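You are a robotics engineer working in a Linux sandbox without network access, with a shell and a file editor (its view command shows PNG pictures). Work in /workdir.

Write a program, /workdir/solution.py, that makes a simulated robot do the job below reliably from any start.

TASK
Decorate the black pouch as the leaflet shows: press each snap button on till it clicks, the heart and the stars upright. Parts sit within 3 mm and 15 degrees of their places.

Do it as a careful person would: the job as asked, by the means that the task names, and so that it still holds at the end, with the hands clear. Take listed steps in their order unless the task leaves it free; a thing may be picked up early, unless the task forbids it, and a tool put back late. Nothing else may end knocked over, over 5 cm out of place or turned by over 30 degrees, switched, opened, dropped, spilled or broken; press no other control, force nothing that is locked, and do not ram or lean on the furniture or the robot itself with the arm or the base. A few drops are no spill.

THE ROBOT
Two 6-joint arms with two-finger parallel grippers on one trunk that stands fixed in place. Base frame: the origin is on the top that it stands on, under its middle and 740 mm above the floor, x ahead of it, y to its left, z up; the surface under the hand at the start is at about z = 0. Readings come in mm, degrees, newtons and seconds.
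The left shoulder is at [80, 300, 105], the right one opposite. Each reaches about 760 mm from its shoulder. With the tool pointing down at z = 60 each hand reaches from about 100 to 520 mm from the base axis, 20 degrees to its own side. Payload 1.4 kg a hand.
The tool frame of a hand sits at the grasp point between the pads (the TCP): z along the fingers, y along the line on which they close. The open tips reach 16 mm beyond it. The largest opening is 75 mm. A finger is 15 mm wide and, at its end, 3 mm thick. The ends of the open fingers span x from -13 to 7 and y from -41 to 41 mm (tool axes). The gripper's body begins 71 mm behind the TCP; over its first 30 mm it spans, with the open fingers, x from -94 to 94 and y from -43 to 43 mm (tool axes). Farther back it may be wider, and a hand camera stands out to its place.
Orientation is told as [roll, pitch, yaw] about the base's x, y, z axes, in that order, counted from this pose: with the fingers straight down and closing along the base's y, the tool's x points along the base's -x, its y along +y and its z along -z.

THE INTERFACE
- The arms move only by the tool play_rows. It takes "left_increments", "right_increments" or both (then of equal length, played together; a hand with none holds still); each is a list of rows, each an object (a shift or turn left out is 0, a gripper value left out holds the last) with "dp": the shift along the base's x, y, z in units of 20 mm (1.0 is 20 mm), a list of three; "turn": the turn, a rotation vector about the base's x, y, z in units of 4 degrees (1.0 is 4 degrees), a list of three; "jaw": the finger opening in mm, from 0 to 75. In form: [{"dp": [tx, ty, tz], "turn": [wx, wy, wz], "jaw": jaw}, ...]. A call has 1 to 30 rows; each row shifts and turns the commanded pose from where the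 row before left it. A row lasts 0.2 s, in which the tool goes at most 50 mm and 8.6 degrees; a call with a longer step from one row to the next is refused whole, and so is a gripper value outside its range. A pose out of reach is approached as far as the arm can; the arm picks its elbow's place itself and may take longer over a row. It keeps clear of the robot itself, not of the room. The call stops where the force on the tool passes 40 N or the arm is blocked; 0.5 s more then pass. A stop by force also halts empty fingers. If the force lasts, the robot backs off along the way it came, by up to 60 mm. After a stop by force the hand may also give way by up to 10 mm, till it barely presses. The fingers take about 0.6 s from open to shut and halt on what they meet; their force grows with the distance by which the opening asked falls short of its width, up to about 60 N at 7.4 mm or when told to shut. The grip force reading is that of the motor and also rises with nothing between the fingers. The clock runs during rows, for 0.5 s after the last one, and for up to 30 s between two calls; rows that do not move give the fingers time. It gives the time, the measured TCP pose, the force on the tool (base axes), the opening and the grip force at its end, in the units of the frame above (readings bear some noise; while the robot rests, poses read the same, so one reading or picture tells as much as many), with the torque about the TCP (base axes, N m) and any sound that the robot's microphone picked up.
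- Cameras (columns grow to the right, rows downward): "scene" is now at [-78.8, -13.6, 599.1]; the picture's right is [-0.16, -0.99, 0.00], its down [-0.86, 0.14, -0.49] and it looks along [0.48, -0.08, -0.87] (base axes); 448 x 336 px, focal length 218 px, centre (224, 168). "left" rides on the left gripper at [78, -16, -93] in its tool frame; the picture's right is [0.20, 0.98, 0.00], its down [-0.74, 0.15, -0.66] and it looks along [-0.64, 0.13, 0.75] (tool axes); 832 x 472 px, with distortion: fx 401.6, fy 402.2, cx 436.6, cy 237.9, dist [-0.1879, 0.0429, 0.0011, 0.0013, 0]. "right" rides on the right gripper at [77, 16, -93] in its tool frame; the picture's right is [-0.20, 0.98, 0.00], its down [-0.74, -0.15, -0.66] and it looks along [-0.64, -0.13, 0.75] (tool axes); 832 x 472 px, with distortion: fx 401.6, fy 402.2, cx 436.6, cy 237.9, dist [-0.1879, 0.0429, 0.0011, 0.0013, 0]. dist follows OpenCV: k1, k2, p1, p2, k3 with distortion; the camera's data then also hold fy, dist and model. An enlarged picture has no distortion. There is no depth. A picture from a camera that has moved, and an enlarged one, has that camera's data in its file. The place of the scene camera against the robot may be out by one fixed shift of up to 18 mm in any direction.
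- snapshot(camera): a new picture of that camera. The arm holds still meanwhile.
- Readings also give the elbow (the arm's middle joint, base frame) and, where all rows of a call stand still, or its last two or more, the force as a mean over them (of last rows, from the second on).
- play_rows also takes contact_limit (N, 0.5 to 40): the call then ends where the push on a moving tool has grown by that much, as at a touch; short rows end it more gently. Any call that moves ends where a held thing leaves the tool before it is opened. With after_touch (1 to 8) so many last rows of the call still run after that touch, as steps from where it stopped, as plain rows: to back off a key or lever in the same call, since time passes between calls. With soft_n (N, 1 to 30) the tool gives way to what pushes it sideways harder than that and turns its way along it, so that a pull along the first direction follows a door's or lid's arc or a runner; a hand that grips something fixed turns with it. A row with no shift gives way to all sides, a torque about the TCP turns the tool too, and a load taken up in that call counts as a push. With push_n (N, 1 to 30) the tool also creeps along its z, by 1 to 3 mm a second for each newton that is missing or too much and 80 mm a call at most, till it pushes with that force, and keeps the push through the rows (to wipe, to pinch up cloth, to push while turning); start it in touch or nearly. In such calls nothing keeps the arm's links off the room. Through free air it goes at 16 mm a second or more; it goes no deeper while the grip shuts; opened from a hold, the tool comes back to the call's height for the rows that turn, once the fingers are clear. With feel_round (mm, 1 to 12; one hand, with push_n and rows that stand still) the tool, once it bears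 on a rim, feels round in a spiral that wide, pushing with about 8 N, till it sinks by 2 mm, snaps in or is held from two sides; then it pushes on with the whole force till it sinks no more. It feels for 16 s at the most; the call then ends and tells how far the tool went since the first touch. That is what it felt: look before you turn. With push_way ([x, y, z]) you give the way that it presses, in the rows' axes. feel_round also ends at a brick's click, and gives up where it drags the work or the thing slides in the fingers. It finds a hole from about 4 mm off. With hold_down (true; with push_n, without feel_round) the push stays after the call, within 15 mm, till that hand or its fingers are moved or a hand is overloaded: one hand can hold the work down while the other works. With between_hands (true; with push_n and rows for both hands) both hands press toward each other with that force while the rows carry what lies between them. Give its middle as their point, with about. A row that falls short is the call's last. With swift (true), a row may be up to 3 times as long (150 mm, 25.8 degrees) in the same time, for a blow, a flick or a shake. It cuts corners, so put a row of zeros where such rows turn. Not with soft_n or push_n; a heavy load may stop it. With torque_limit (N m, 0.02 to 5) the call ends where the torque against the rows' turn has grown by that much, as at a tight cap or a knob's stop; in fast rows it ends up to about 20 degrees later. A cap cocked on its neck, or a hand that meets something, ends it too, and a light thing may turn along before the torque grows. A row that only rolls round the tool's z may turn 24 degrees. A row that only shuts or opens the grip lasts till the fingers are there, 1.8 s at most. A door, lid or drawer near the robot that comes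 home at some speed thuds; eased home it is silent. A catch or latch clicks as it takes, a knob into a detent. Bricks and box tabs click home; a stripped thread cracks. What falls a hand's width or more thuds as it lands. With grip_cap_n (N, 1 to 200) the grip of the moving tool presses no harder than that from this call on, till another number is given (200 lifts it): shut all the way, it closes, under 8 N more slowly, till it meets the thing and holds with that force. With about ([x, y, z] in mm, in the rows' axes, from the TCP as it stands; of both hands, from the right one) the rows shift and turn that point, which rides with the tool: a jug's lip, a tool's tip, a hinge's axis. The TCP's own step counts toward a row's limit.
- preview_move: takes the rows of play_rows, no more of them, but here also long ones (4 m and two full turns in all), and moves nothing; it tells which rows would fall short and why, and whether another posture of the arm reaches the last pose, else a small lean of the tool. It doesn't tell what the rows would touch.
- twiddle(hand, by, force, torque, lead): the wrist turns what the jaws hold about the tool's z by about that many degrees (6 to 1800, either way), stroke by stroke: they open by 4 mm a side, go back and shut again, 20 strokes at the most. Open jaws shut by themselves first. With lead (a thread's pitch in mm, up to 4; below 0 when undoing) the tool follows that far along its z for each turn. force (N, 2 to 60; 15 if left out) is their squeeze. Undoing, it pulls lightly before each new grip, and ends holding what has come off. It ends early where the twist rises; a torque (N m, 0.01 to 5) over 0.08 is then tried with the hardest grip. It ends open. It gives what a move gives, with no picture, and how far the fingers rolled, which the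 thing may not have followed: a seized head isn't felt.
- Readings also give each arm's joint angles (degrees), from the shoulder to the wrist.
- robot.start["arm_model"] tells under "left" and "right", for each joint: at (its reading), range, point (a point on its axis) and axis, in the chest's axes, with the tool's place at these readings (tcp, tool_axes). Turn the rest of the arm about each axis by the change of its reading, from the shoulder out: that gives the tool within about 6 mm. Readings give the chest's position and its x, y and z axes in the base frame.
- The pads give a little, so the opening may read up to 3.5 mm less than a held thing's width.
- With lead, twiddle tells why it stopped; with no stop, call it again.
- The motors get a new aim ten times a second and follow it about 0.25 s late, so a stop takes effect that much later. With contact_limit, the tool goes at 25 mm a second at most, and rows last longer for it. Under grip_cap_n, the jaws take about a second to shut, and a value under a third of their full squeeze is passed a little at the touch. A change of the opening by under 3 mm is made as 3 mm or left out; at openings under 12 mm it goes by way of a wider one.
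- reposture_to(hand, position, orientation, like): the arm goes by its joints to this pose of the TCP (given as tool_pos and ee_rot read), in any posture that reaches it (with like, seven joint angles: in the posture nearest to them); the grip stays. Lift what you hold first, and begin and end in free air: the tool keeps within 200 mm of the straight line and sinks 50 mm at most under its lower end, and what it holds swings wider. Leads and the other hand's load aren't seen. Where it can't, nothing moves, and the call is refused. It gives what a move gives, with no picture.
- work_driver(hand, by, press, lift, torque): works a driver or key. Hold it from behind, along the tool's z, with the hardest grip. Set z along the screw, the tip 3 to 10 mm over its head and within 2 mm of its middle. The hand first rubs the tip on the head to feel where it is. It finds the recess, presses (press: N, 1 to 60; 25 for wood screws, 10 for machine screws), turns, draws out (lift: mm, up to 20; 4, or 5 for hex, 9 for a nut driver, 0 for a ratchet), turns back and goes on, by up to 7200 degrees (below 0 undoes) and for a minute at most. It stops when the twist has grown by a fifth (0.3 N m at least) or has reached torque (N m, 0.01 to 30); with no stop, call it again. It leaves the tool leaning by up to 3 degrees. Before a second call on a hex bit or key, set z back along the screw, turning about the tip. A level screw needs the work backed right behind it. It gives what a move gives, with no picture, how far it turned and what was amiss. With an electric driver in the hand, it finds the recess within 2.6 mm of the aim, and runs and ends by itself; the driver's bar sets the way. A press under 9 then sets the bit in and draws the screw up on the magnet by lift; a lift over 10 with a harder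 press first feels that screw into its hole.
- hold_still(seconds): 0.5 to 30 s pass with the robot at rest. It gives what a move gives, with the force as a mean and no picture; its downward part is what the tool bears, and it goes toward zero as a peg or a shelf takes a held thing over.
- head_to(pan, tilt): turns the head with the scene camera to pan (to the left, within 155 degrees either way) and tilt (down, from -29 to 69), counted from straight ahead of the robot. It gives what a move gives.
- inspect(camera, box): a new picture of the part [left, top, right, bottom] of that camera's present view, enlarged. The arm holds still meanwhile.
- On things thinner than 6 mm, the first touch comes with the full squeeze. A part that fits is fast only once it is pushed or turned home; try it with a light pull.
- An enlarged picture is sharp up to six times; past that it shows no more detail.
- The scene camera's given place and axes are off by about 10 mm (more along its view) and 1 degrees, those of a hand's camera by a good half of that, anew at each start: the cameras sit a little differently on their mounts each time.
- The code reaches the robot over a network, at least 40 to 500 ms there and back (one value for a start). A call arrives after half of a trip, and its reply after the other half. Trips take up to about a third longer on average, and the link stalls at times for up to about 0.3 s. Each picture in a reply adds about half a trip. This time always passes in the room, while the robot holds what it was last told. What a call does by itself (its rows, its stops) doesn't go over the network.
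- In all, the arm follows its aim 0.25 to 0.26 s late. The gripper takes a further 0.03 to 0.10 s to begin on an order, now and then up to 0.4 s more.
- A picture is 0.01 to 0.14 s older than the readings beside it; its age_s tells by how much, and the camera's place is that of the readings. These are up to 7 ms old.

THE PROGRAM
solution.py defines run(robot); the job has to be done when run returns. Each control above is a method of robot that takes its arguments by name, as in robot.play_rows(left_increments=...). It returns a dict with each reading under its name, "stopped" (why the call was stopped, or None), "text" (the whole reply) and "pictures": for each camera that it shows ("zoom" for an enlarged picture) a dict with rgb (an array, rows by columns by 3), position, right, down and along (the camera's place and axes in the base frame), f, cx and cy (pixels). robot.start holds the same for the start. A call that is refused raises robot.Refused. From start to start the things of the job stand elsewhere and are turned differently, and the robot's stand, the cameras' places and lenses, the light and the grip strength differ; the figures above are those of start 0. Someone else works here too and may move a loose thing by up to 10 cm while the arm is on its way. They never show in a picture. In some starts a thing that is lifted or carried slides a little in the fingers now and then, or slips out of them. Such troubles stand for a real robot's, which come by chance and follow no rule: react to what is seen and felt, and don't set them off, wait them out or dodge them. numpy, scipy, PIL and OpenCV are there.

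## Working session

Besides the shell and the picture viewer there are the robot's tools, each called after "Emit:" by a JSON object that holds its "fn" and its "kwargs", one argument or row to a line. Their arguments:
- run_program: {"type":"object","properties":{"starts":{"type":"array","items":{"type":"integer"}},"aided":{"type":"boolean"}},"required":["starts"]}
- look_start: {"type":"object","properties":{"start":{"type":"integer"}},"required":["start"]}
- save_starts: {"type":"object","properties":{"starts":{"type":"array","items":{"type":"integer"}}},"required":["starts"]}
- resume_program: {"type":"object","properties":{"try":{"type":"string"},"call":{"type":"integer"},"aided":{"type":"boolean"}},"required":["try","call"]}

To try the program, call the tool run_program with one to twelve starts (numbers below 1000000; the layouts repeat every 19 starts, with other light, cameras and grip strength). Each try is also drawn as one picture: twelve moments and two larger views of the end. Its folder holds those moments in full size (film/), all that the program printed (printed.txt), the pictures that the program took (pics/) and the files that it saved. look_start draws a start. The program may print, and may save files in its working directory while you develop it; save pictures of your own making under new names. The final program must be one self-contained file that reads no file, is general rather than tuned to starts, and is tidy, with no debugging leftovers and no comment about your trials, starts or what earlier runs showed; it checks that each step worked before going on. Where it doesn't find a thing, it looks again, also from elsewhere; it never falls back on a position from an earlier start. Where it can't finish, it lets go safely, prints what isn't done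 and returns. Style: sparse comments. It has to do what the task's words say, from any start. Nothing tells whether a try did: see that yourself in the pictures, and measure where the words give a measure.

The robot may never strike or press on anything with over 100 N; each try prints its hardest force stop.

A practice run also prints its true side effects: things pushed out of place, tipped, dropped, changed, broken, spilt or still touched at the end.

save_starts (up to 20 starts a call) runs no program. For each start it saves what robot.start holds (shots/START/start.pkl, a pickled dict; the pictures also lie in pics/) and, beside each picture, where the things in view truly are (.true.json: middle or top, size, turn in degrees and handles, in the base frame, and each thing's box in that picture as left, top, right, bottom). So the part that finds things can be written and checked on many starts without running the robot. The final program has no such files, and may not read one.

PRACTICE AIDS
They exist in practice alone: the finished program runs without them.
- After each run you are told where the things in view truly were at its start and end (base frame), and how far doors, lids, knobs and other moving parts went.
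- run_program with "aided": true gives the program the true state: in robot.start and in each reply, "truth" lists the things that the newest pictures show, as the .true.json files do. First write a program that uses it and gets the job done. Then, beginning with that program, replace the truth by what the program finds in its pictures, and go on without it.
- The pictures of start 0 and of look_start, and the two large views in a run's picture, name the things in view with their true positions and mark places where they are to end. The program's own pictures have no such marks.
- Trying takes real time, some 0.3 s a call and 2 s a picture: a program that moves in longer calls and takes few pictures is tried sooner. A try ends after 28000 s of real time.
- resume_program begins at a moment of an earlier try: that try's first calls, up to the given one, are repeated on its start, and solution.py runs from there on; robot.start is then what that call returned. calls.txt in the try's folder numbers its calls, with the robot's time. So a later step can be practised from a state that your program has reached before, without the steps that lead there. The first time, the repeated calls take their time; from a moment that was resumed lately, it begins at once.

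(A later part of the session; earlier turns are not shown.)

```bash
cd /workdir && cat src/g_arm.py src/h_plan.py
```

```text
# ---------------------------------------------------------------- an arm with its camera

TRAVEL = 64.0
BARRED = 100.0


class Setback(Exception):
    """A step didn't go as it should; it may be tried again."""


def stance_of(hand, q):
    """Azimuth and radius of the hand's root, height of the TCP, pitch, sway and roll."""
    *_, root, tool = links(hand, q)
    return np.array([q[0], norm((root - foot(hand))[:2]), tool[2, 3], q[1:4].sum() - 180, q[4], q[5]])


def stance_pose(hand, stance):
    azimuth, radius, height, pitch, sway, roll = stance
    rot = rz(azimuth) @ ry(pitch) @ rx(sway) @ rz(roll) @ DOWN
    place = foot(hand) + rz(azimuth)[:, 0] * radius + rot @ TCP
    return frame(rot, (*place[:2], height))


def between(a, b, t):
    return frame(turn(t * turn_of(b @ inv(a))) @ a[:3, :3], a[:3, 3] + t * (b[:3, 3] - a[:3, 3]))


def rows_along(poses):
    return [{"dp": ((b[:3, 3] - a[:3, 3]) / 20).tolist(), "turn": (turn_of(b @ inv(a)) / 4).tolist()}
            for a, b in zip(poses, poses[1:])]


def squeeze(room, ample):
    """A cost that grows as some room shrinks from ample to none."""
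    return BARRED - room if room < 0 else 10 * max(0.0, 1 - room / ample) ** 2


class Link:
    """The robot and its latest readings."""

    def __init__(self, robot):
        self.robot, self.state = robot, robot.start

    def call(self, control, **arguments):
        try:
            self.state = getattr(self.robot, control)(**arguments)
        except self.robot.Refused as refusal:
            raise Setback(f"a move was refused: {refusal}") from None
        return self.state

    def picture(self, camera, box=None):
        if box is None:
            return View(self.robot.snapshot(camera=camera)["pictures"][camera])
        return View(self.robot.inspect(camera=camera, box=[int(v) for v in box])["pictures"]["zoom"])


class Arm:
    """Poses are true ones unless named read; the errors of the readings are learnt from what the camera sees."""

    def __init__(self, link, room, hand):
        self.link, self.room, self.hand = link, room, hand
        self.errors = np.zeros(8)
        self.sights = []
        self.lens = View(link.robot.start["pictures"][hand])
        self.eye = self.eye_read = inv(self.read()) @ self.lens.pose
        self.balance = np.ones(3)
        self.home = self.neighbour = None

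    def reading(self, name):
        return self.link.state[f"{self.hand}_{name}"]

    def gap(self):
        return self.reading("finger_gap")

    def read(self):
        rot = Rotation.from_euler("xyz", self.reading("ee_rot"), degrees=True).as_matrix()
        return frame(rot @ DOWN, self.reading("tool_pos"))

    def true(self, q, errors=None):
        errors = self.errors if errors is None else errors
        return shifted(tool_at(self.hand, q + errors[:6]), (*errors[6:], 0))

    def joints(self, pose):
        """What the joints read when the tool is truly at a pose."""
        q = joints_for(self.hand, shifted(pose, (*-self.errors[6:], 0)))
        return None if q is None else q - self.errors[:6]

    def joints_now(self):
        azimuth, shoulder, _, elbow, wrist, sway, roll = self.reading("joint angles")
        q = joints_for(self.hand, self.read())
        return np.array([azimuth, shoulder, elbow, wrist, 90 - sway, -roll]) if q is None else q

    def pose(self):
        return self.true(self.joints_now())

    def camera(self):
        return self.pose() @ self.eye

    def learn(self, thing, key, flat=False, place=None):
        """Note a thing's pose in the camera's frame: its origin is at the table's height, and it lies
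        where it lay at other sights with that key, near the place where the scene camera saw it."""
        self.sights = self.sights[:4] + self.sights[4:][-30:] + [(self.joints_now(), self.eye @ thing, key, flat, place)]

        def misses(errors):
            out, last = [], {}
            for q, held, key, flat, place in self.sights:
                pose = self.true(q, errors) @ held
                before, last[key] = last.get(key, pose), pose
                out += [pose[2, 3] * (1 if flat else 0.6), *(pose - before)[:2, 3]]
                if flat:
                    out += [*(pose[:2, 2] * 130), (pose[:3, 0] @ before[:3, 1]) * 130]
                if place is not None:
                    out += [*(pose[:2, 3] - place[:2]) * 0.25]
            return np.array(out)

        self.errors = settle(misses, self.errors, [1.5, 2, 2, 2, 2, 2, 12, 12], 1.2, 4)

    # ---- where it can go

    def strain(self, pose, gap=40.0):
        """How ill a pose suits the arm; BARRED or more if it can't or mustn't go there."""
        q = self.joints(pose)
        if q is None:
            return 3 * BARRED
        low, high = JOINT_RANGE[self.hand].T
        cost = squeeze(np.minimum(q - low, high - q).min() - 2, 6) + squeeze(q[2] - 30, 35) + squeeze(q[1] + 42, 8)
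        if cost >= BARRED:
            return cost
        centres, radii = bulk(self.hand, q + self.errors[:6], gap)
        centres[:, :2] += self.errors[6:]
        under = 28.0 * (self.room.at(self.room.open, centres) < radii)
        beside = norm(centres[:, None] - self.neighbour[0]) - self.neighbour[1]
        return (cost + squeeze(self_clearance(self.hand, q), 20) + squeeze(self.room.clearance(centres, radii) - 4, 30)
                + squeeze((centres[:, 2] - radii - under)[:-4].min() - 3, 20) + squeeze((beside.min(1) - radii).min() - 25, 40))

    def stance(self, pose):
        q = self.joints(pose)
        if q is None:
            raise Setback("a pose is out of reach")
        return stance_of(self.hand, q + self.errors[:6])

    def standing(self, stance):
        return shifted(stance_pose(self.hand, stance), (*self.errors[6:], 0))

    def raised(self, pose, height=TRAVEL):
        """A pose at least that high over the given one, drawn in or leant where the arm needs it."""
        if pose[2, 3] >= height:
            return pose
        out = unit((pose[:3, 3] - foot(self.hand)) * [1, 1, 0])
        choices = [(abs(inward) / 15 + abs(lean) / 4, frame(turn(lean * np.cross(out, UP)) @ pose[:3, :3], (*(pose[:2, 3] - inward * out[:2]), height)))
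                   for inward in (0, 15, 30, -15) for lean in (0, 6, 12, -6)]
        if self.strain(choices[0][1]) < 3:
            return choices[0][1]
        return min(choices, key=lambda choice: choice[0] + self.strain(choice[1]))[1]

    def route(self, goal):
        """The stances by which the hand gets to a goal, and the worst strain on the way."""
        a, b = self.stance(self.pose()), self.stance(goal)
        ends = max(self.strain(self.pose(), self.gap()), self.strain(goal, self.gap()))
        height = max(a[2], b[2], TRAVEL)
        routes = [[a, b]]
        for radius in (260, 220, 300, 190):
            for ease in (1, 0):
                drawn = [np.array([s[0], radius, height, 0, 0, s[5] * ease]) for s in (a, b)]
                routes += [[a, (drawn[0] + drawn[1]) / 2, b], [a, *drawn, b]]
        best = np.inf, None
        for stances in routes:
            worst = max(self.strain(self.standing(s), self.gap()) for p, q in zip(stances, stances[1:])
                        for s in np.linspace(p, q, 4 + int(np.abs(q - p).max() / 12)))
            if worst < best[0] - 1:
                best = worst, stances
            if worst < ends + 3:
                break
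        return best[1], best[0] if best[0] > ends + 3 else 0.0

    # ---- moving

    def play(self, rows, **options):
        for k in range(0, len(rows), 30):
            reply = self.link.call("play_rows", **{f"{self.hand}_increments": rows[k:k + 30]}, **options)
            if reply["stopped"] or "out of reach" in reply["text"]:
                raise Setback(f"the {self.hand} arm stopped: {reply['stopped'] or 'out of reach'}")

    def aims(self, path, step):
        """Read poses along path(t), t from 0 to 1, about step mm apart, easing in and out."""
        marks = [path(t) for t in np.linspace(0, 1, 13)]
        size = max(max(norm(b[:3, 3] - a[:3, 3]) / step, norm(turn_of(b @ inv(a))) / 7) for a, b in zip(marks, marks[1:]))
        count = max(1, int(np.ceil(12 * size)))
        weights = np.r_[0.4, np.ones(count), 0.4] if count > 2 else np.ones(count)
        joints = [self.joints(path(t)) for t in np.cumsum(weights) / weights.sum()]
        if any(q is None for q in joints):
            raise Setback("a pose is out of reach")
        return [tool_at(self.hand, q) for q in joints]

    def glide(self, goal, step=12.0):
        start = self.pose()
        self.play(rows_along([self.read()] + self.aims(lambda t: between(start, goal, t), step)) + [{}])

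    def rise(self):
        if self.pose()[2, 3] < TRAVEL - 6:
            self.glide(self.raised(self.pose()))

    def travel(self, goal, jaw=None):
        """Go over everything on the table to a goal, or to the travelling height above it."""
        self.rise()
        stances, worst = self.route(self.raised(goal))
        if worst >= BARRED:
            raise Setback(f"there is no clear way for the {self.hand} arm")
        poses = [self.read()]
        for a, b in zip(stances, stances[1:]):
            poses += self.aims(lambda t: self.standing(a + t * (b - a)), 32.0)
        rows = rows_along(poses) + [{}]
        if jaw is not None:
            rows[0]["jaw"] = float(jaw)
        self.play(rows)

    def reach(self, goal, near=0.8):
        for _ in range(5):
            self.glide(goal)
            if norm((goal - self.pose())[:3, 3]) < near:
                return

    def creep(self, base, height, near, tries=12):
        """Come down to a height over a pose, each joint from the same side every time, so that its slack is
        the same; near is for the tool's x, since trim can see to its y."""
        goal = shifted(base, height * UP)
        low, high, q = self.joints(base), self.joints(shifted(base, 8 * UP)), self.joints(goal)
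        if low is None or high is None or q is None:
            raise Setback("a pose is out of reach")
        back = np.sign(high - low) * np.clip(np.abs(high - low), 0.9, 3.0)
        back[[0, 4, 5]] = 0.7, -1.2, 1.5
        for k in range(tries):
            start, now = self.pose(), self.joints_now()
            aim = now + (q - now) * (0.7 if k > 1 else 1)
            lead = self.aims(lambda t: between(start, self.true(aim + back), t), 12.0)
            self.play(rows_along([self.read()] + lead + [tool_at(self.hand, aim + t * back) for t in (1, 0.5, 0.15, 0)]) + [{}])
            miss = np.abs((inv(self.pose()) @ goal)[:3, 3])
            if (miss < np.array([near * (1 + k / 8), 1.5, 1.2 + near])).all():
                return

    def trim(self, sideways, near=0.12):
        """Shift the fingers along their closing line by the roll alone, which has little slack."""
        goal = self.joints_now()[5] + np.degrees(-sideways / TCP[0])
        for _ in range(5):
            q = self.joints_now()
            if abs(goal - q[5]) < np.degrees(near / TCP[0]):
                return
            self.play(rows_along([tool_at(self.hand, q), tool_at(self.hand, np.r_[q[:5], goal])]))

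    def jaw(self, opening):
        self.play([{"jaw": float(opening)}, {}])

    # ---- seeing

    def look(self):
        return self.link.picture(self.hand)

    def zoom(self, point, half):
        """An enlarged picture round a point in the camera's frame, half mm high to each side."""
        lens = self.lens
        size = np.array([lens.size[0] / lens.size[1], 1]) * max(half * lens.f[0] / point[2], lens.size[1] / 12)
        size *= min(1, (lens.size[1] - 2) / 2 / size[1])
        middle = np.clip(lens.project(point), size, lens.size - size)
        return self.link.picture(self.hand, np.r_[middle - size, middle + size])


# ---------------------------------------------------------------- choosing how to hold a button and where to take it

PAD = np.array([1.0, 0.0, 11.5])
SPINS = range(0, 360, 18)
OPENING = 13.0


def holds(kind):
    """Where the pads may meet a button: turn of their line, the point between them, the width there."""
    if kind == "heart":
        return [(spin, np.array([0, 5.5, 7.5]), 27.2) for spin in (90, 270)]
    if kind == "star":
        return [(spin + way, rz(spin) @ [0, 4.4, 7.5], 27.0) for spin in range(0, 360, 72) for way in (90, 270)]
    return [(spin, np.array([0, 0, 7.5]), 20.0) for spin in SPINS]


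def fingertips(gap):
    return np.concatenate([finger(FINGER_END[:4], gap, side) for side in (-1, 1)])


def lean_of(pose):
    return angle(pose[:3, 2], UP)


def grasps(kind, button, floor):
    """The ways to take a button as it lies: (price, the tool in the button's frame, width, a name for like ways)."""
    upright = lean_of(button) < 35
    for spin, middle, width in holds(kind):
        for tilt in range(-27, 28, 9) if upright else range(-180, 180, 8):
            rot = rz(spin) @ ry(tilt) @ DOWN
            axes = button[:3, :3] @ rot
            slant, skew = angle(axes[:, 2], -UP), abs(angle(axes[:, 1], UP) - 90)
            if slant > 43 or skew > 24:
                continue
            grasp = frame(rot, middle - rot @ PAD)
            tips = apply(grasp, fingertips(width + OPENING))
            back = max(0.0, (floor + 3.0 - apply(button, tips)[:, 2].min()) / -axes[2, 2])
            if upright:
                back = max(back, (3.4 - tips[:, 2].min()) / -rot[2, 2])
            price = 0.25 * back ** 2 + (skew / 7) ** 2 + (min(abs(tilt), 30) / 14) ** 2 + (slant / 25) ** 2
            yield price, grasp @ frame(None, (0, 0, -back)), width, (spin % (SHAPES[kind].period or 1), tilt, round(back))


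def seats(step):
    """The button's poses on the pouch that will do, with the stud's end on top of the socket, and their prices."""
    kind = STEPS[step][0]
    spins = {"heart": (0, -5, 5), "star": range(0, 360, 72)}.get(kind, SPINS)
    return [(3.0 * (kind == "heart" and spin != 0), frame(rz(spin), SOCKETS[step])) for spin in spins]


def crowding(tool, gap, things):
    """A cost for fingers that come near things, given as place and radius."""
    tips = apply(tool, np.r_[fingertips(gap), [(-11, s * (gap / 2 + 4), 6) for s in (-1, 1)]])
    room = min((norm((tips - place)[:, :2]).min() - radius for place, radius in things), default=99)
    return squeeze(max(room, 0), 7) + 5 * max(0, min(-room, 4))


def best_seat(arm, step, held, width, pouch, seated):
    """The cost and the seat that suit an arm best, with a button held at that pose in the tool's frame."""
    others = [(apply(pouch, SOCKETS[k]), 10 if SHAPES[STEPS[k][0]] is ROUND else 14) for k in seated]
    marks = apply(pouch, np.delete(SOCKETS, step, 0))
    best = 3 * BARRED, None
    for price, seat in seats(step):
        tool = pouch @ seat @ inv(held)
        cost = price + arm.strain(tool, width)
        if cost < min(best[0], BARRED):
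            hover = shifted(tool, 20 * UP)
            shown = arm.lens.shows(arm.lens.project(apply(inv(hover @ arm.eye), marks)), 30).sum()
            cost += (arm.strain(hover, width) + crowding(tool, width + 7, others) + 0.4 * (9 - shown)
                     + (arm.joints(tool)[5] / 70) ** 2)
            best = min(best, (cost, seat), key=lambda choice: choice[0])
    return best


def resting(kind, rot, place):
    """A button's pose with its middle over a place and its lowest point on the table."""
    shape = SHAPES[kind]
    return frame(rot, (*(place - rot @ shape.middle)[:2], -(shape.hull @ rot[2]).min()))
```

```bash
cd /workdir && cat src/i_job.py
```

```text
# ---------------------------------------------------------------- the job

class Job:
    def __init__(self, robot):
        self.link, self.room = Link(robot), Room()
        self.arms = [Arm(self.link, self.room, hand) for hand in SIDE]
        self.lens = View(robot.start["pictures"]["scene"])
        self.balance = mat_balance(self.lens, self.lens.pose, grid((110, 0), (60, 200), 8, 0).reshape(-1, 3))
        self.ready = []
        self.active = None
        self.pouch, self.pouch_key = None, 0
        self.seated = []
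        self.leads = []
        self.relays = 0
        self.tried = []
        self.note_arms()

    # ---- the two arms

    def note_arms(self):
        for arm, other in zip(self.arms, self.arms[::-1]):
            arm.neighbour = skeleton(other.hand, other.joints_now() if other.home is None else other.joints(other.standing(other.home)))

    def choose_home(self, arm, azimuths):
        """A place out of the way, as early in the list as the wall allows."""
        for azimuth in azimuths:
            stance = np.array([azimuth * SIDE[arm.hand], 230 if abs(azimuth) > 40 else 200, 125, 0, 0, 0])
            goal = arm.standing(stance)
            if arm.strain(goal) < 8 and arm.route(goal)[1] < 8:
                return stance
        return np.array([arm.joints_now()[0], 200, 130, 0, 0, 0])

    def use(self, arm):
        """Make way for an arm, or with None for the scene camera."""
        if self.active not in (None, arm):
            self.active.travel(self.active.standing(self.active.home))
        self.active = arm
        if arm and arm not in self.ready:
            self.find_fingers(arm)
            self.meet_pouch(arm)
            self.ready.append(arm)

    def find_fingers(self, arm):
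        """Find where the camera truly sits on the hand, and its colour cast, over bare mat."""
        choices = []
        for azimuth in range(-75, 76, 15):
            for radius in (240, 290, 340):
                pose = arm.standing([azimuth, radius, 85, 0, 0, 0])
                bare = min(self.room.at(self.room.open, apply(pose, (-50, y, 0))) for y in (-55, 0, 55))
                choices.append((arm.strain(pose, 75) + (60 - min(bare, 60)) + abs(azimuth) / 50, pose))
        best = 0.0, None
        for _, pose in sorted(choices, key=lambda choice: choice[0])[:12:2]:
            arm.travel(pose, jaw=75)
            tool = inv(arm.eye_read)
            view = arm.zoom(apply(tool, (0, 0, 8)), 34)
            tool, share = fit_fingers(view, tool, arm.gap())
            note('fingers', h=arm.hand, tool=tool, share=share)
            if share > best[0]:
                best = share, tool
                arm.balance = mat_balance(view, arm.camera(), apply(frame(pose[:3, :3], pose[:3, 3] * [1, 1, 0]), grid((-40, 0), (40, 40), 4, 0)).reshape(-1, 3))
            if share > 0.93:
                break
        if best[0] < 0.6:
            raise Setback(f"the {arm.hand} camera doesn't show the fingertips clearly")
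        arm.eye = inv(best[1])

    # ---- looking from the head

    def scene(self, pan, tilt, zoom=1.0):
        self.link.call("head_to", pan=pan, tilt=tilt)
        middle = self.lens.size / 2
        view = self.link.picture("scene", None if zoom == 1 else np.r_[middle - middle / zoom, middle + middle / zoom])
        self.room.add(view, self.balance, robot_mask(view, {arm.hand: arm.joints_now() for arm in self.arms}))
        note('scene', J={arm.hand: arm.joints_now() for arm in self.arms}, zoom=zoom)
        return view

    def begin(self):
        for arm in self.arms:
            arm.travel(arm.standing([arm.joints_now()[0], 200, 130, 0, 0, 0]))
            self.note_arms()
        for pans in ((25, -25), (0, 60, -60)):
            for pan in pans:
                self.scene(pan, 52)
            if self.room.find_bounds():
                break
        for arm in self.arms:
            arm.home = self.choose_home(arm, (130, 110, 90, 70, 50, 20, 0, -15) if self.room.wall else ())
            arm.travel(arm.standing(arm.home))
            self.note_arms()
        self.survey()

    def survey(self):
        self.use(None)
        self.leads = []
        for pan, tilt in ((55, 46), (0, 62), (-55, 46)):
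            view = self.scene(pan, tilt, 2.0)
            self.add_leads(view, view.pose, self.balance, True)
        self.room.find_bounds()

    def add_leads(self, view, camera, balance, from_scene):
        for likeness, kind, place in spot_buttons(view, camera, balance, COLOURS):
            if likeness > 0.1 and self.room.open_table(place) and not self.is_seated(kind, place):
                self.leads.append((likeness, kind, place, from_scene))

    def is_seated(self, kind, place):
        """Whether a patch of colour, taken to be on the table, may be a button that is on the pouch already."""
        return any(norm((apply(self.pouch, SOCKETS[step]) - place)[:2]) < 40 for step in self.seated if STEPS[step][0] == kind)

    # ---- the pouch

    def look_from(self, arm, place, height, rolls=(0, 35, -35, 70, -70, 105, -105), backs=(12,)):
        """The cost and the best pose for looking at a place."""
        azimuth = heading(place - foot(arm.hand))
        best = 3 * BARRED, None
        for back in backs:
            for roll in rolls:
                for tilt in (0, -12, -24, 12, 24):
                    rot = rz(azimuth + roll) @ ry(tilt) @ DOWN
                    pose = frame(rot, place * [1, 1, 0] + rz(azimuth + roll)[:, 0] * (back + 0.9 * height * np.tan(np.radians(tilt))) + height * UP)
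                    cost = arm.strain(pose, 75) + abs(roll) / 60 + abs(tilt) / 10 + abs(back - backs[0]) / 15
                    best = min(best, (cost, pose), key=lambda choice: choice[0])
            if best[0] < 6:
                break
        return best

    def see_pouch(self, arm, middle=None):
        """Measure the pouch from where the hand is; gives the picture and the sockets' shares, or None."""
        view, camera = arm.look(), arm.camera()
        quality = 0.0
        if middle is None:
            middle = self.pouch[:2, 3]
            quality, pose, shares = fit_pouch(view, inv(self.pouch) @ camera, self.seated)
        if quality < 3.0:
            quality, pose, shares = search_pouch(view, camera, arm.balance, middle, 210, self.seated)
        note('pouch', h=arm.hand, q=quality, pose=pose, seated=list(self.seated), cam=camera, shares=shares)
        if quality < 2.2:
            return None
        seen = camera @ inv(pose)
        first = not any(flat for *_, flat, _ in arm.sights)
        if not first and (norm((seen - self.pouch)[:2, 3]) > 12 or abs(turn_of(seen @ inv(self.pouch))[2]) > 5):
            self.pouch_key += 1
        tie = middle if first and norm(seen[:2, 3] - middle) < 60 else None
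        arm.learn(inv(pose), ("pouch", self.pouch_key), True, tie)
        self.pouch = arm.camera() @ inv(pose)
        return view, shares

    def meet_pouch(self, arm):
        """Find the pouch with a hand's camera; a new arm takes several views, to learn its errors."""
        for again in range(2):
            places = [] if self.pouch is None or again else [self.pouch[:3, 3]]
            if again:
                self.survey()
                self.active = arm
            for place in places or self.room.dark_places():
                cost, pose = self.look_from(arm, place, 90, backs=(0, -50, -100, -150, -200))
                if cost >= BARRED:
                    continue
                arm.travel(pose, jaw=None if arm in self.ready else 75)
                if self.see_pouch(arm, place[:2]):
                    for rolls in ((45, 25, 65), (-45, -25, -65)) * (arm not in self.ready):
                        cost, pose = self.look_from(arm, self.pouch[:3, 3], 70, rolls, (0, -50, -100))
                        if cost < 20:
                            arm.travel(pose)
                            self.see_pouch(arm)
                    return
        raise Setback("the pouch isn't to be seen")

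    # ---- finding a button

    def nearest_arm(self, place):
        choices = [(self.look_from(arm, place, TRAVEL, backs=(12, -30, -80))[0] + norm((place - foot(arm.hand))[:2]) / 100
                    + 2 * (arm is not self.active), arm) for arm in self.arms]
        return min(choices, key=lambda choice: choice[0])[1]

    def floor_at(self, place):
        return 14.0 * (beyond_pouch(self.pouch, place) < 0)

    def measure(self, arm, kind, place):
        """The pose of a button of that kind near a place that the hand's camera sees, or None."""
        camera = arm.camera()
        view = arm.zoom(apply(inv(camera), place), 26)
        hues, image = hue_map(view, arm.balance), chroma_map(view, kind)
        scale = view.f[0] / apply(inv(camera), place)[2]
        masks = []
        for strict in (False, True)[:1 + (kind == "star")]:
            labels, largest = patches(colour_map(hues, kind, strict), 2.5 * scale)
            masks += [labels == k for k in largest[:2] if 30 < (labels == k).sum() / scale ** 2 < 900]
        best = 0.0, None
        for tipped in (False, True):
            for mask in masks:
                pose, quality = measure_button(view, image, mask, SHAPES[kind], camera, self.floor_at(place), tipped)
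                if abs(wrap(np.median(wrap(hues[0][mask] - COLOURS[kind][0])))) < 0.65 * COLOURS[kind][1]:
                    best = max(best, (quality - 0.03 * tipped, pose), key=lambda fit: fit[0])
            if best[0] > 0.84:
                break
        note('measure', h=arm.hand, kind=kind, q=best[0], pose=best[1], cam=camera, balance=arm.balance, place=place)
        return camera @ best[1] if best[0] > 0.68 else None

    def examine(self, arm, kind, place, from_scene=False):
        """Go and look for a button near a place. Gives its pose, or None."""
        self.use(arm)
        for _ in range(2):
            cost, pose = self.look_from(arm, place, TRAVEL, backs=(12, -30, -80))
            if cost >= BARRED:
                return None
            arm.travel(pose, jaw=75)
            view, camera = arm.look(), arm.camera()
            before = len(self.leads)
            self.add_leads(view, camera, arm.balance, False)
            near = [(likeness - norm((spot - place)[:2]) / 100, spot) for likeness, other, spot, _ in self.leads[before:]
                    if other == kind and norm((spot - place)[:2]) < 70]
            if not near:
                return None
            spot = max(near, key=lambda lead: lead[0])[1]
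            button = self.measure(arm, kind, spot)
            if button is not None:
                local = inv(camera) @ button
                if lean_of(button) < 25 and abs(button[2, 3]) < 9:
                    arm.learn(local, object(), False, place if from_scene and norm((spot - place)[:2]) < 50 else None)
                return arm.camera() @ local
            if norm((spot - place)[:2]) < 22:
                return None
            place, from_scene = spot, False
        return None

    def leads_for(self, kind):
        """The places where a button may be, the likeliest first."""
        taken = [max((lead for lead in self.leads if lead[1] == other), key=lambda lead: lead[0], default=None)
                 for other in COLOURS if other not in (kind, "star")]

        def worth(lead):
            claimed = any(other and other[0] > 0.5 and norm(other[2] - lead[2]) < 14 for other in taken)
            return (lead[0] + 0.3 * lead[3]) * (0.4 if claimed else 1)

        return sorted((lead for lead in self.leads if lead[1] == kind), key=worth, reverse=True)

    def forget(self, kind, place, radius):
        self.leads = [lead for lead in self.leads if lead[1] != kind or norm((lead[2] - place)[:2]) > radius]

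    def sweep(self):
        """Look over the table with the hands' cameras, a picture at each turn."""
        for arm in sorted(self.arms, key=lambda arm: arm is not self.active):
            for azimuth, radius, roll in ((75, 215, 0), (25, 215, 0), (-25, 215, 0), (-70, 215, 0), (40, 230, 100), (40, 230, -100), (-40, 230, -100), (110, 215, 0)):
                pose = arm.standing([azimuth * SIDE[arm.hand], radius, 135, 0, 0, roll * SIDE[arm.hand]])
                if arm.strain(pose, 75) < 20 and arm.route(pose)[1] < 20:
                    self.use(arm)
                    arm.travel(pose, jaw=0)
                    self.add_leads(arm.look(), arm.camera(), arm.balance, False)
                    yield

    def locate(self, kind):
        """Find a loose button. Gives the arm that is over it and its pose."""
        def rounds():
            yield 0.3
            if self.stale:
                self.survey()
                yield 0.3
            for _ in self.sweep():
                yield 0.3
            yield 0.0
            self.survey()
            yield 0.0

        for least in rounds():
            for _ in range(6):
                leads = [lead for lead in self.leads_for(kind) if lead[0] > least]
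                if not leads:
                    break
                _, _, place, from_scene = leads[0]
                arm = self.nearest_arm(place)
                button = self.examine(arm, kind, place, from_scene)
                self.forget(kind, place, 30)
                if button is not None:
                    return arm, button
                self.stale = True
        raise Setback(f"no loose {kind} button is to be seen")

    # ---- taking it

    def choose_grasp(self, step, button):
        """The arm, the tool's pose in the button's frame and the width that suit the whole step best."""
        kind = STEPS[step][0]
        place = apply(button, SHAPES[kind].middle)
        things = [(lead[2], 13) for lead in self.leads if lead[0] > 0.5 and 24 < norm((lead[2] - place)[:2]) < 70]
        things += [(apply(self.pouch, SOCKETS[k]), 13) for k in self.seated]
        floor = apply(button, SHAPES[kind].hull)[:, 2].min()
        floor = floor if floor > 6 else max(floor, 0) / 2
        best, onward = (3 * BARRED,), {}
        for arm in self.arms:
            for price, grasp, width, name in grasps(kind, button, floor):
                tool = button @ grasp
                cost = price + arm.strain(tool, width + OPENING) + 1.5 * (arm is not self.active)
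                if cost >= min(best[0], BARRED):
                    continue
                cost += arm.strain(tool @ frame(None, (0, 0, -22)), width + OPENING) + crowding(tool, width + OPENING, things)
                cost += (arm.joints(tool)[5] / 80) ** 2 + 6 * sum(norm(turn_of(tool @ inv(old))) < 25 for old in self.tried)
                if floor < 6:
                    cost += squeeze(self.room.at(self.room.wide_open, apply(tool, fingertips(width + OPENING))).min(), 14)
                if (arm, name) not in onward:
                    lean = angle(grasp[:3, 2], -UP)
                    direct = best_seat(arm, step, inv(grasp), width, self.pouch, self.seated)[0] if lean < 30 else BARRED
                    onward[arm, name] = min(direct, self.relay_price() + 0.6 * max(0, lean - 30))
                if cost < BARRED:
                    best = min(best, (cost + onward[arm, name], arm, grasp, width), key=lambda choice: choice[0])
        if len(best) == 1:
            raise Setback(f"no hand can get at the {kind} button")
        note('grasp', kind=kind, cost=best[0], h=best[1].hand, grasp=best[2], button=button)
        return best[1:]

    def relay_price(self):
        return 22.0 + 15 * self.relays

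    def refit(self, arm, kind, held, spread, search):
        """Measure a button anew, from its pose in the tool's frame."""
        tool = inv(arm.eye)
        view = arm.zoom(apply(tool @ held, SHAPES[kind].middle), 19 + search)
        pose, share = fit_button(view, chroma_map(view, kind), SHAPES[kind], tool @ held, spread, (tool, arm.gap()),
                                 (2.5, 2, 1.5, 1, 0.6, 0.5), search)
        note('fit', h=arm.hand, kind=kind, pose=pose, prior=tool @ held, q=share, fingers=(tool, arm.gap()), cam=arm.camera(), spread=spread, search=search)
        if share < 0.6:
            raise Setback(f"the {kind} button isn't where it was")
        return arm.eye @ pose

    def take(self, arm, kind, button, grasp, width):
        """Pick a button up. Gives its pose in the tool's frame."""
        self.tried.append(button @ grasp)
        arm.travel(button @ grasp @ frame(None, (0, 0, -22)), jaw=width + OPENING)
        for back, search in ((19, 7), (0, 3), (0, 3), (0, 3)):
            if back == 0:
                arm.glide(button @ grasp @ frame(None, (0, 0, -2.5)))
            arm.reach(button @ grasp @ frame(None, (0, 0, -back)), 2.0 if back else 0.9)
            held = self.refit(arm, kind, inv(arm.pose()) @ button, (4, 4, 4, 1.5, 1.5, 4), search)
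            button = arm.pose() @ held
            miss = (held @ grasp)[:3, 3]
            if (np.abs(miss) < (2.0, 2.5, 1.4)).all():
                break
        else:
            raise Setback(f"the fingers don't get round the {kind} button")
        arm.trim(miss[1])
        held = inv(arm.pose()) @ button
        arm.jaw(0)
        note('shut', miss=miss, gap=arm.gap(), held=held)
        if not width - 4.5 < arm.gap() < width + 2.5:
            raise Setback(f"the fingers didn't shut on the {kind} button")
        arm.glide(shifted(arm.pose(), 14 * UP))
        return self.refit(arm, kind, held, (3, 3, 3, 10, 10, 10), 4)

    def let_go(self, arm, width):
        """Open, and go straight back from the button."""
        arm.jaw(width + 7)
        arm.glide(arm.pose() @ frame(None, (0, 0, -20)))

    def set_down(self, arm, step, held, width):
        """Put a held button on the bare mat, as upright as may be, where it is handier. Gives its pose."""
        kind = STEPS[step][0]
        lean = angle(held[:3, 2], -UP)
        spots = [spot for spot in self.room.cells[::7, ::7].reshape(-1, 3) if self.room.at(self.room.open, spot) > 40
                 and norm(spot - foot(arm.hand)) < 520 and self.room.at(self.room.table, spot) and self.room.open_table(spot)
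                 and all(norm((lead[2] - spot)[:2]) > 50 for lead in self.leads if lead[0] > 0.5)
                 and beyond_pouch(self.pouch, spot) > 40]
        finishers = []
        for other in self.arms:
            for price, grasp, wide, name in grasps(kind, resting(kind, rx(-HEART_LEAN * (kind == "heart")), np.zeros(3)), 0):
                if name[1] in (-18, 0, 18) and all(name != f[4] or other is not f[1] for f in finishers):
                    finishers.append((price + best_seat(other, step, inv(grasp), wide, self.pouch, self.seated)[0], other, grasp, wide, name))
        ease, other, grasp, wide, _ = min(finishers, key=lambda finisher: finisher[0])
        spots.sort(key=lambda spot: max(abs(norm(spot - foot(a.hand)) - 300) for a in (arm, other)) - 0.7 * min(self.room.at(self.room.open, spot), 110))
        period = SHAPES[kind].period or 18
        best = (3 * BARRED,)
        for spot in spots[:14]:
            after = [other.strain(tool, wide + OPENING) + abs(other.joints(tool)[5]) / 50 if other.joints(tool) is not None else BARRED
                     for tool in (resting(kind, rz(spin), spot) @ grasp for spin in SPINS)]
            for slant in {min(lean, most) for most in (25, 33, 41)}:
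                righted = align(held[:3, 2], turn(unit(np.cross(-UP, held[:3, 2])) * (lean - slant)) @ -UP)
                for spin in SPINS:
                    rot = rz(spin) @ DOWN @ align(turn(unit(np.cross(-UP, held[:3, 2])) * slant) @ -UP, -UP)
                    button = resting(kind, rot @ held[:3, :3], spot)
                    tool = button @ inv(held)
                    cost = arm.strain(tool, width + 7) + 0.5 * (lean - slant)
                    if cost < min(best[0], BARRED):
                        turned = round(heading(button[:3, 0]) / 18)
                        cost += arm.strain(arm.raised(tool), width) + abs(arm.joints(tool)[5]) / 80 - 0.05 * min(self.room.at(self.room.open, spot), 90)
                        cost += min(after[(turned + k) % len(SPINS)] for k in range(0, len(SPINS), period // 18)) / (1 if lean < 60 else 20)
                        best = min(best, (cost, button), key=lambda choice: choice[0])
        if best[0] >= 2 * BARRED:
            raise Setback(f"there is no room to set the {kind} button down")
        tool = best[1] @ inv(held)
        arm.travel(tool)
        held = self.refit(arm, kind, held, (3, 3, 3, 6, 6, 6), 4)
        button = resting(kind, (tool @ held)[:3, :3], apply(best[1], SHAPES[kind].middle))
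        arm.glide(shifted(button @ inv(held), 5 * UP))
        arm.reach(shifted(button @ inv(held), -0.5 * UP), 1.2)
        self.let_go(arm, width)
        return button

    # ---- pressing it on

    def press(self, arm, step, held, width):
        """Set the stud in its socket and push till it snaps."""
        kind = STEPS[step][0]
        cost, seat = best_seat(arm, step, held, width, self.pouch, self.seated)
        arm.travel(self.pouch @ seat @ inv(held))
        deeper = 0.0
        for attempt in range(6):
            for _ in range(4):
                base = self.pouch @ seat @ inv(held)
                arm.creep(base, 19, 1.5, 3)
                if not self.see_pouch(arm):
                    raise Setback("the pouch isn't where it was")
                held = self.refit(arm, kind, held, (3, 3, 3, 5, 5, 5), 4)
                if norm((self.pouch @ seat @ inv(held) - base)[:3, 3]) < 8:
                    break
            sight = unit((held - arm.eye)[:3, 3])
            stud = shifted(held, deeper * sight)
            base = self.pouch @ seat @ inv(stud)
            arm.creep(base, 2.5, 0.3)
            arm.trim((inv(arm.pose()) @ shifted(base, 2.5 * UP))[1, 3])
            note('aimed', stud=inv(self.pouch @ seat) @ arm.pose() @ stud, deeper=deeper)
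            for force in (14, 24):
                arm.play([{}] * 8, push_n=force, push_way=[0, 0, -1])
                snapped = "snap" in str(self.link.state.get("heard"))
                note('push', force=force, text=self.link.state['text'], stud=inv(self.pouch @ seat) @ arm.pose() @ stud, F=arm.reading('wrist_force'))
                if snapped:
                    break
            arm.play([{}] * 10, push_n=1, push_way=[0, 0, -1])
            self.pouch_key += 1
            self.probe(arm, step, held, seat, snapped)
            if snapped:
                self.seated.append(step)
                self.let_go(arm, width)
                return
            quality, camera, _ = fit_pouch(arm.look(), inv(self.pouch) @ arm.camera(), self.seated, (3, 3, 2, 1.2, 1))
            if quality > 2.2:
                tool = camera @ inv(arm.eye)
                deeper = np.clip((SOCKET_TOP - (tool @ held)[2, 3]) / (tool[:3, :3] @ sight)[2], -5, 5)
            arm.glide(shifted(arm.pose(), 12 * UP))
        raise Setback(f"the {kind} button doesn't snap in")

    def probe(self, arm, step, held, seat, snapped):
        pass

    def do_step(self, step):
        kind = STEPS[step][0]
        self.relays, self.tried, self.stale = 0, [], False
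        arm, button = self.locate(kind)
        for _ in range(5):
            taker, grasp, width = self.choose_grasp(step, button)
            if taker is not arm:
                arm, button = taker, self.examine(taker, kind, apply(button, SHAPES[kind].middle))
                if button is None:
                    raise Setback(f"the {kind} button isn't where it was")
                continue
            self.forget(kind, button[:3, 3], 50)
            held = self.take(arm, kind, button, grasp, width)
            if angle(held[:3, 2], -UP) < 36 and best_seat(arm, step, held, width, self.pouch, self.seated)[0] < self.relay_price() + 5:
                return self.press(arm, step, held, width)
            button = self.set_down(arm, step, held, width)
            self.relays += 1
            button = self.examine(arm, kind, apply(button, SHAPES[kind].middle))
```

```bash
cd /workdir && cat dev/dbg.py dev/e10.py dev/lib.py dev/rep.py dev/sum.py dev/show.py dev/mont.py dev/tim.py; ls runs; nproc; free -g
```

```text
import pickle,time,traceback
np.set_printoptions(precision=2, suppress=True, linewidth=200)
LOG=[]
class Spy:
    def __init__(s,robot,replay=None,upto=0):
        s._r=robot; s.Refused=robot.Refused; s.n=0; s.old=[]; s.start=robot.start
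        if replay:
            L=pickle.load(open(replay+'/log.pkl','rb')); s.start=L[0][2]; s.old=[e for e in L[1:] if not e[0].startswith('note')][:upto]
        s.truth=s.start.get('truth',[]); LOG.append(('start',{},s.start)); globals()['SPY']=s
    def __getattr__(s,name):
        def f(**k):
            if s.n<len(s.old):
                assert s.old[s.n][0]==name,(s.n,name,s.old[s.n][0]); r=s.old[s.n][2]
            else:
                t=time.time(); r=getattr(s._r,name)(**k); r['wall']=(t,time.time()-t,time.process_time())
            s.n+=1; LOG.append((name,k,r))
            if r.get('truth'): s.truth=r['truth']
            return r
        return f
def note(tag,**k): LOG.append(('note:'+tag,k,{}))
def dump(): pickle.dump(LOG,open('log.pkl','wb'))
def extra(r): return [l for l in r['text'].split('\n') if not l.startswith(('left_','right_','left joints','right joints','time','chest','head'))]
def run(robot):
    robot=Spy(robot); job=Job(robot)
    def probe(arm,step,held,seat,snapped):
        if not snapped: return
        kind=STEPS[step][0]
        v=arm.look(); q,pose,_=fit_pouch(v,inv(job.pouch)@arm.camera(),job.seated,(3,3,2,1.2,1))
        try: now=job.refit(arm,kind,held,(3,3,3,5,5,5),4)
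        except Setback: now=held
        note('probe',q=q,kind=kind,snapped=snapped,stud=inv(seat)@pose@inv(arm.eye)@held,now=inv(seat)@pose@inv(arm.eye)@now,cam=pose,step=step,eye=arm.eye,seated=list(job.seated))
    job.probe=probe
    try:
        job.begin(); job.use(job.nearest_arm(job.room.dark_places()[0]))
        for step in range(10):
            try: job.do_step(step); print(step,'ok',robot.n,end='; ')
            except Setback as e:
                print(step,e,robot.n); a=job.active; a.jaw(50); a.rise()
    finally: dump()
import pickle,glob,sys,time,json
for f in sorted(glob.glob('src/[a-w]_*.py')): exec(open(f).read())
np.set_printoptions(precision=2, suppress=True, linewidth=200)
def read_pose(r,h): return frame(Rotation.from_euler('xyz',r[h+'_ee_rot'],degrees=True).as_matrix()@DOWN,r[h+'_tool_pos'])
def notes(run,tag):
    L=pickle.load(open(run+'/log.pkl','rb')); pics=[]
    for n,k,r in L:
        if r.get('pictures') and n!='start': pics.append(list(r['pictures'].values())[0])
        if n=='note:'+tag: yield k,pics[-3:]
def overlay(v,pts,size=320,centre=None,half=None,text=''):
    px=v.project(pts); c=(px.max(0)+px.min(0))/2 if centre is None else centre; half=half or np.ptp(px,axis=0).max()*.65
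    s=size/2/half; M=np.array([[s,0,size/2-s*c[0]],[0,s,size/2-s*c[1]]])
    im=cv2.warpAffine(v.rgb[...,::-1].astype(np.uint8),M,(size,size),flags=cv2.INTER_LINEAR)
    for a in px*s+M[:,2]: cv2.circle(im,tuple((a*16).round().astype(int).tolist()),14,(0,255,0) if 'star' in text or 'red' in text or 'heart' in text else (0,0,255),-1,cv2.LINE_AA,4)
    cv2.putText(im,text,(2,12),0,.42,(255,255,255),3); cv2.putText(im,text,(2,12),0,.42,(0,0,0),1); return im
def sheet(ims,cols,out='pics/a.png'):
    ims=list(ims)+[np.zeros_like(ims[0])]*(-len(ims)%cols)
    cv2.imwrite(out,np.vstack([np.hstack(ims[i:i+cols]) for i in range(0,len(ims),cols)]))
def truth_of(s):
    "all things known for a layout, from the saved starts and survey runs"
    out=[]
    def add(ts):
        for t in ts:
            if not any(o['name']==t['name'] and norm(np.array(o['centre'])-t['centre'])<8 for o in out): out.append(t)
    for f in glob.glob(f'shots/{s%19}/pics/*.true.json'): add(json.load(open(f))['things'])
    for f in glob.glob(f'runs/01[789]_start{s%19}/log.pkl'):
        for n,k,r in pickle.load(open(f,'rb')): add(r.get('truth') or [])
    return out
def calls(run):
    "yield (n, name, args, reply, last picture)"
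    L=pickle.load(open(run+'/log.pkl','rb')); n=0; pic=None
    for name,k,r in L[1:]:
        if not name.startswith('note'):
            n+=1
            if r.get('pictures'): pic=list(r['pictures'].values())[0]
        yield n,name,k,r,pic
exec(open('dev/lib.py').read())
L=pickle.load(open(sys.argv[1]+'/log.pkl','rb')); a,b=(int(sys.argv[2]),int(sys.argv[3])) if len(sys.argv)>2 else (0,9999); n=0; only=sys.argv[4].split(',') if len(sys.argv)>4 else None
f=lambda x,d=1:np.array2string(np.round(np.asarray(x,float),d),separator=' ',max_line_width=300,formatter={'float_kind':lambda v:'%g'%(v+0)})
truth=[]
for name,k,r in L[1:]:
    if not name.startswith('note'):
        n+=1; truth=r.get('truth') or truth
        if a<=n<=b and (r.get('stopped') or 'out of reach' in r.get('text','')): print(n,'STOP',r['stopped'])
        continue
    t=name[5:]
    if not a<=n<=b or (only and t not in only): continue
    if t=='fingers': print(n,t,k['h'],round(k['share'],2))
    elif t=='pouch': print(n,t,k['h'][0],round(k['q'],1),f(twist(k['cam']@inv(k['pose']))))
    elif t=='measure': print(n,t,k['h'][0],k['kind'],round(k['q'],2),k['pose'] is not None and (f((k['cam']@k['pose'])[:3,3]),round(lean_of(k['cam']@k['pose']))))
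    elif t=='grasp': print(n,t,k['h'][0],round(k['cost'],1),'tilt',round(angle(k['grasp'][:3,2],-UP)),'q',f(joints_for(k['h'],k['button']@k['grasp']),0))
    elif t=='fit': print(n,t,round(k['q'],2),'d',f((inv(k['fingers'][0])@k['pose']-inv(k['fingers'][0])@k['prior'])[:3,3]),f(turn_of(inv(k['fingers'][0])@k['pose']@inv(k['prior'])@k['fingers'][0])),'at',f(apply(inv(k['fingers'][0])@k['pose'],(0,0,7.5))),'gap',k['fingers'][1])
    elif t=='shut': print(n,t,f(k['miss']),k['gap'])
    elif t=='probe': print(n,t,k['kind'],k['snapped'],round(k['q'],1),f(twist(k['stud']),2),f(twist(k['now']),2))
    elif t=='aimed': print(n,t,f(twist(k['stud']),2),round(k['deeper'],1))
    elif t=='push': print(n,t,k['force'],f(twist(k['stud'])),f(k['F'],0),[l[:150] for l in k['text'].split('\n') if not l.startswith(('left','right','time','chest','head ','stops so'))])
    elif t=='log': print(n,k['text'])
exec(open('dev/lib.py').read())
f=lambda x,d=1:np.array2string(np.round(np.asarray(x,float),d),separator=' ',max_line_width=300,formatter={'float_kind':lambda v:'%g'%(v+0)})
for run in sys.argv[1:]:
    print(run); line=''
    for n,name,k,r,pic in calls(run):
        if name=='note:grasp': print(line); line='%d %s %s c%.0f t%d'%(n,k['kind'][:4],k['h'][0],k['cost'],angle(k['grasp'][:3,2],-UP))
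        if name=='note:shut': line+=' g%.1f'%k['gap']
        if name=='note:fit': fit=k
        if name=='note:aimed': line+=' |%d d%.1f g%.1f'%(n,k['deeper'],fit['fingers'][1])
        if name=='note:push': line+=' %.1f%s'%(k['stud'][2,3],'S' if 'snap' in k['text'] else '')
        if name=='note:probe':
            T=inv(k['eye']@inv(k['cam'])); S=frame(None,SOCKETS[k['step']]-3*UP); eye=k['cam'][:3,3]; ray=unit(S[:3,3]-eye); side=unit(np.cross(UP,ray)); up=np.cross(ray,side)
            p=k['cam']@fit['pose']; e=(p[:3,3]-S[:3,3]); line+=' now[ray,side,up] '+f([e@ray,e@side,e@up])+' q%.1f'%k['q']
            seat=inv(k['now']@inv(p)); e=(seat@k['stud'])[:3,3]-S[:3,3]; line+=' was '+f([e@ray,e@side,e@up])
    print(line)
exec(open('dev/lib.py').read())
ns=[int(a) for a in sys.argv[2].split(',')]; size=int(sys.argv[3]) if len(sys.argv)>3 else 260; ims=[]
for n,name,k,r,pic in calls(sys.argv[1]):
    if n in ns and name in('note:fit','note:measure'):
        v=View(pic); pose=k['pose']
        if pose is None: ims.append(cv2.resize(v.rgb[:,179:653,::-1].astype(np.uint8),(size,size))); continue
        pts,_=SHAPES[k['kind']].outline(v,pose); c=v.project(apply(pose,(0,0,8)))
        ims.append(overlay(v,apply(pose,pts),size,c,24*v.f[0]/pose[2,3],text='%d %s %.2f'%(n,k['kind'],k['q'])))
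sheet(ims,min(len(ims),1400//size))
import sys,glob
from PIL import Image, ImageDraw
def mont(files,out,cols=2,w=832):
    ims=[Image.open(f).convert('RGB') for f in files]
    ims=[i.resize((w,int(i.height*w/i.width)),Image.LANCZOS) if i.width!=w else i for i in ims]
    h=max(i.height for i in ims)
    W=Image.new('RGB',(w*cols,h*((len(ims)+cols-1)//cols)))
    for k,(i,f) in enumerate(zip(ims,files)):
        ImageDraw.Draw(i).text((3,3),f.split('/')[-1][:-4],fill=(255,0,0))
        W.paste(i,(w*(k%cols),h*(k//cols)))
    W.save(out)
if __name__=='__main__':
    mont(sys.argv[4:],sys.argv[1],int(sys.argv[2]),int(sys.argv[3]))
exec(open('dev/lib.py').read())
import collections
for run in sys.argv[1:]:
    T=collections.defaultdict(list); W=[]; t=0
    for n,name,k,r,pic in calls(run):
        if 'wall' in r:
            key=name+('_push' if 'push_n' in k else ''); T[key].append((r['wall'][1],r.get('time',t)-t)); W.append(r['wall']); t=r.get('time',t)
    print(run,time.strftime('%H:%M:%S',time.gmtime(W[0][0])),'total %.0f s, cpu %.0f'%(W[-1][0]-W[0][0],W[-1][2]-W[0][2]),{k:(len(v),*np.sum(v,0).round().tolist()) for k,v in T.items()})
002_start1
003_start5
004_start5
005_start5
006_start5
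007_start5
008_start10
008_start5
009_start5
010_start15
010_start9
011_start5
012_start5
013_start5
014_start5
015_start9
016_start5
017_start0
017_start11
017_start17
017_start7
018_start0
019_start0
019_start11
019_start9
2
               total        used        free      shared  buff/cache   available
Mem:               3           0           2           0           0           3
Swap:              0           0           0
```

```bash
cd /workdir && python dev/sum.py runs/019_start0 runs/019_start9 runs/019_start11; ls runs/019_start9 runs/019_start9/film; tail -30 runs/019_start9/printed.txt | cut -c1-400
```

```text
runs/019_start0

31 hear r c24 t0 g26.2
56 hear r c1 t0 g26.2 |84 d0.0 g26.2 -3.6S now[ray,side,up] [-0.4 0.4 -0.2] q7.2 was [-0.7 0.2 -0.3]
94 star r c4 t8 g26.2 |122 d0.0 g25.9 -5.7 -8.2 |136 d-5.0 g23.4 -2.9 -4.4S now[ray,side,up] [4.1 0.1 1.4] q5.1 was [4.1 0 1.4]
147 star r c5 t8 g25.3 |172 d0.0 g25.3 -3.2 -6.1 |185 d-4.0 g25.3 -1.6 -4.5 |196 d-5.0 g25.3 -4.2S now[ray,side,up] [3.9 0.3 0.5] q3.9 was [4.2 0.3 0.6]
206 red r c0 t0 g19.2 |231 d0.0 g19.5 -6.0 -8.1 |243 d-5.0 g18.2 -3.1S now[ray,side,up] [3 -0.3 0.7] q4.2 was [3.8 -0.3 0.6]
253 oran r c2 t0 g18.2 |275 d0.0 g18.2 -6.5S now[ray,side,up] [3.7 -0.4 0.6] q5.5 was [3.7 -0.2 0.3]
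295 yell r c3 t0
301 yell r c2 t0 g18.2 |324 d0.0 g18.2 -3.3 -4.8 |334 d-2.8 g18.2 -4.4S now[ray,side,up] [4 -0.3 0.4] q3.0 was [3.7 -0.2 0.3]
344 gree r c1 t0 g18.2 |362 d0.0 g18.2 -7.5S now[ray,side,up] [4.5 -0.4 0.5] q5.1 was [4.1 -0.3 0.5]
372 teal r c1 t0 g18.2 |402 d0.0 g18.2 -4.2 -5.6 |412 d0.0 g18.2 -4.5 -6.0 |422 d0.0 g18.2 -4.7 -6.0 |434 d0.0 g18.2 -4.8 -5.9 |448 d0.0 g18.2 -4.7 -6.2 |475 d0.0 g18.2 -5.9 -7.0
485 blue r c1 t0 g18.2 |506 d0.0 g18.2 -6.1S now[ray,side,up] [1.3 0.3 1.2] q3.5 was [1.5 0.1 1.2]
517 purp l c24 t0 g18.2
runs/019_start9

36 hear r c2 t8 g26.0 |60 d0.0 g26.0 -4.5S now[ray,side,up] [0.8 0.3 -0.1] q7.3 was [0.5 0.1 -0.3]
70 star r c15 t0 g25.4 |97 d0.0 g25.4 -5.0 -6.4 |115 d-4.4 g25.4 -4.2S now[ray,side,up] [4.9 -0.2 0.4] q3.7 was [5 -0.1 0.3]
131 star l c16 t0 g25.4 |150 d0.0 g25.4 -8.0S now[ray,side,up] [5.4 -0.1 0.3] q5.8 was [5.5 0 0.4]
160 red l c0 t0 g18.3 |179 d0.0 g18.3 -1.4 -1.8 |195 d-1.0 g18.3 -0.3 -1.0 |210 d1.8 g18.3 -5.1S now[ray,side,up] [-4.6 -2.1 -1.6] q5.1 was [-3.1 -1.8 -1.8]
220 oran l c4 t17 g18.5 |247 d0.0 g18.5 -3.8 -4.3 |260 d-5.0 g18.3 -4.2S now[ray,side,up] [7.5 0.1 1.2] q6.0 was [7.5 0.1 1]
270 yell l c3 t0 g18.5 |296 d0.0 g18.5 -4.4 -5.2 |309 d-4.8 g18.5 -3.5S now[ray,side,up] [5.2 0.3 0.6] q4.4 was [5.3 0.5 0.5]
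319 gree l c1 t0 g18.3 |341 d0.0 g18.3 -4.7 -5.6 |353 d-5.0 g18.3 -4.0S now[ray,side,up] [6.7 0.5 0.6] q5.1 was [5.7 0.4 0.6]
363 teal l c6 t8 g18.3 |388 d0.0 g18.3 -5.5S now[ray,side,up] [2 0 0.5] q3.9 was [2 0.3 0.2]
400 blue r c14 t0 g18.5 |430 d0.0 g18.5 -6.6S now[ray,side,up] [1.8 0.3 0.8] q3.0 was [3 0 0.4]
442 purp l c1 t0 g18.5 |470 d0.0 g18.5 -4.7 -5.5 |490 d-5.0 g18.5 -5.2S now[ray,side,up] [3.8 -0.4 0.3] q3.5 was [6.4 0.1 0]
runs/019_start11

26 hear l c1 t8 g26.1 |51 d0.0 g26.1 -2.4S now[ray,side,up] [-2 -0.1 -0.6] q7.5 was [-2.5 -0.1 -0.7]
61 star l c4 t8 g25.5 |86 d0.0 g25.5 -5.1 -8.1 |97 d-5.0 g25.5 -3.3 -4.2 |110 d-5.0 g25.5 -3.3 -4.6 |121 d-5.0 g25.5 -3.3 -3.8 |136 d-5.0 g25.5 -3.5 -4.4 |149 d-5.0 g25.5 -3.0 -4.3
163 star l c3 t0 g25.8 |189 d0.0 g25.8 -7.8S now[ray,side,up] [5.3 0.6 0.7] q5.2 was [5.2 -0.1 0.4]
220 red l c5 t8
225 oran l c0 t0 g18.3 |249 d0.0 g18.3 -3.3 -3.8 |260 d-2.7 g18.3 -4.0S now[ray,side,up] [3.4 0.4 1.1] q4.5 was [3.8 0.4 0.9]
270 yell l c1 t0 g18.6
290 gree l c3 t8 g18.6
315 teal l c3 t0 g18.3 |348 d0.0 g18.3 -3.4 -4.6 |358 d-3.0 g18.3 -4.5S now[ray,side,up] [2.6 -0.2 1] q2.7 was [3.8 0 0.7]
368 blue l c1 t0 g18.3 |396 d0.0 g18.3 -6.4S now[ray,side,up] [2.1 -0.1 0.8] q3.1 was [3.5 0.1 0.3]
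406 purp l c0 t0 g18.3 |425 d0.0 g18.3 -4.0 -5.1 |440 d-4.1 g18.3 -1.6 -2.4 |453 d-4.7 g18.3 -0.9 -1.8 |465 d-4.8 g18.3 -3.2S now[ray,side,up] [2.3 0 0.6] q3.7 was [4.7 0.2 0.2]
runs/019_start9:
calls.txt
film
film.png
log.pkl
pics
printed.txt
solution.py

runs/019_start9/film:
00_0s.png
01_25s.png
02_55s.png
03_91s.png
04_131s.png
05_165s.png
06_230s.png
07_287s.png
08_395s.png
09_544s.png
10_608s.png
11_696s.png
0 ok 66; 1 ok 121; 2 ok 156; 3 ok 216; 4 ok 266; 5 ok 315; 6 ok 359; 7 ok 394; 8 ok 436; 9 ok 496; 
```

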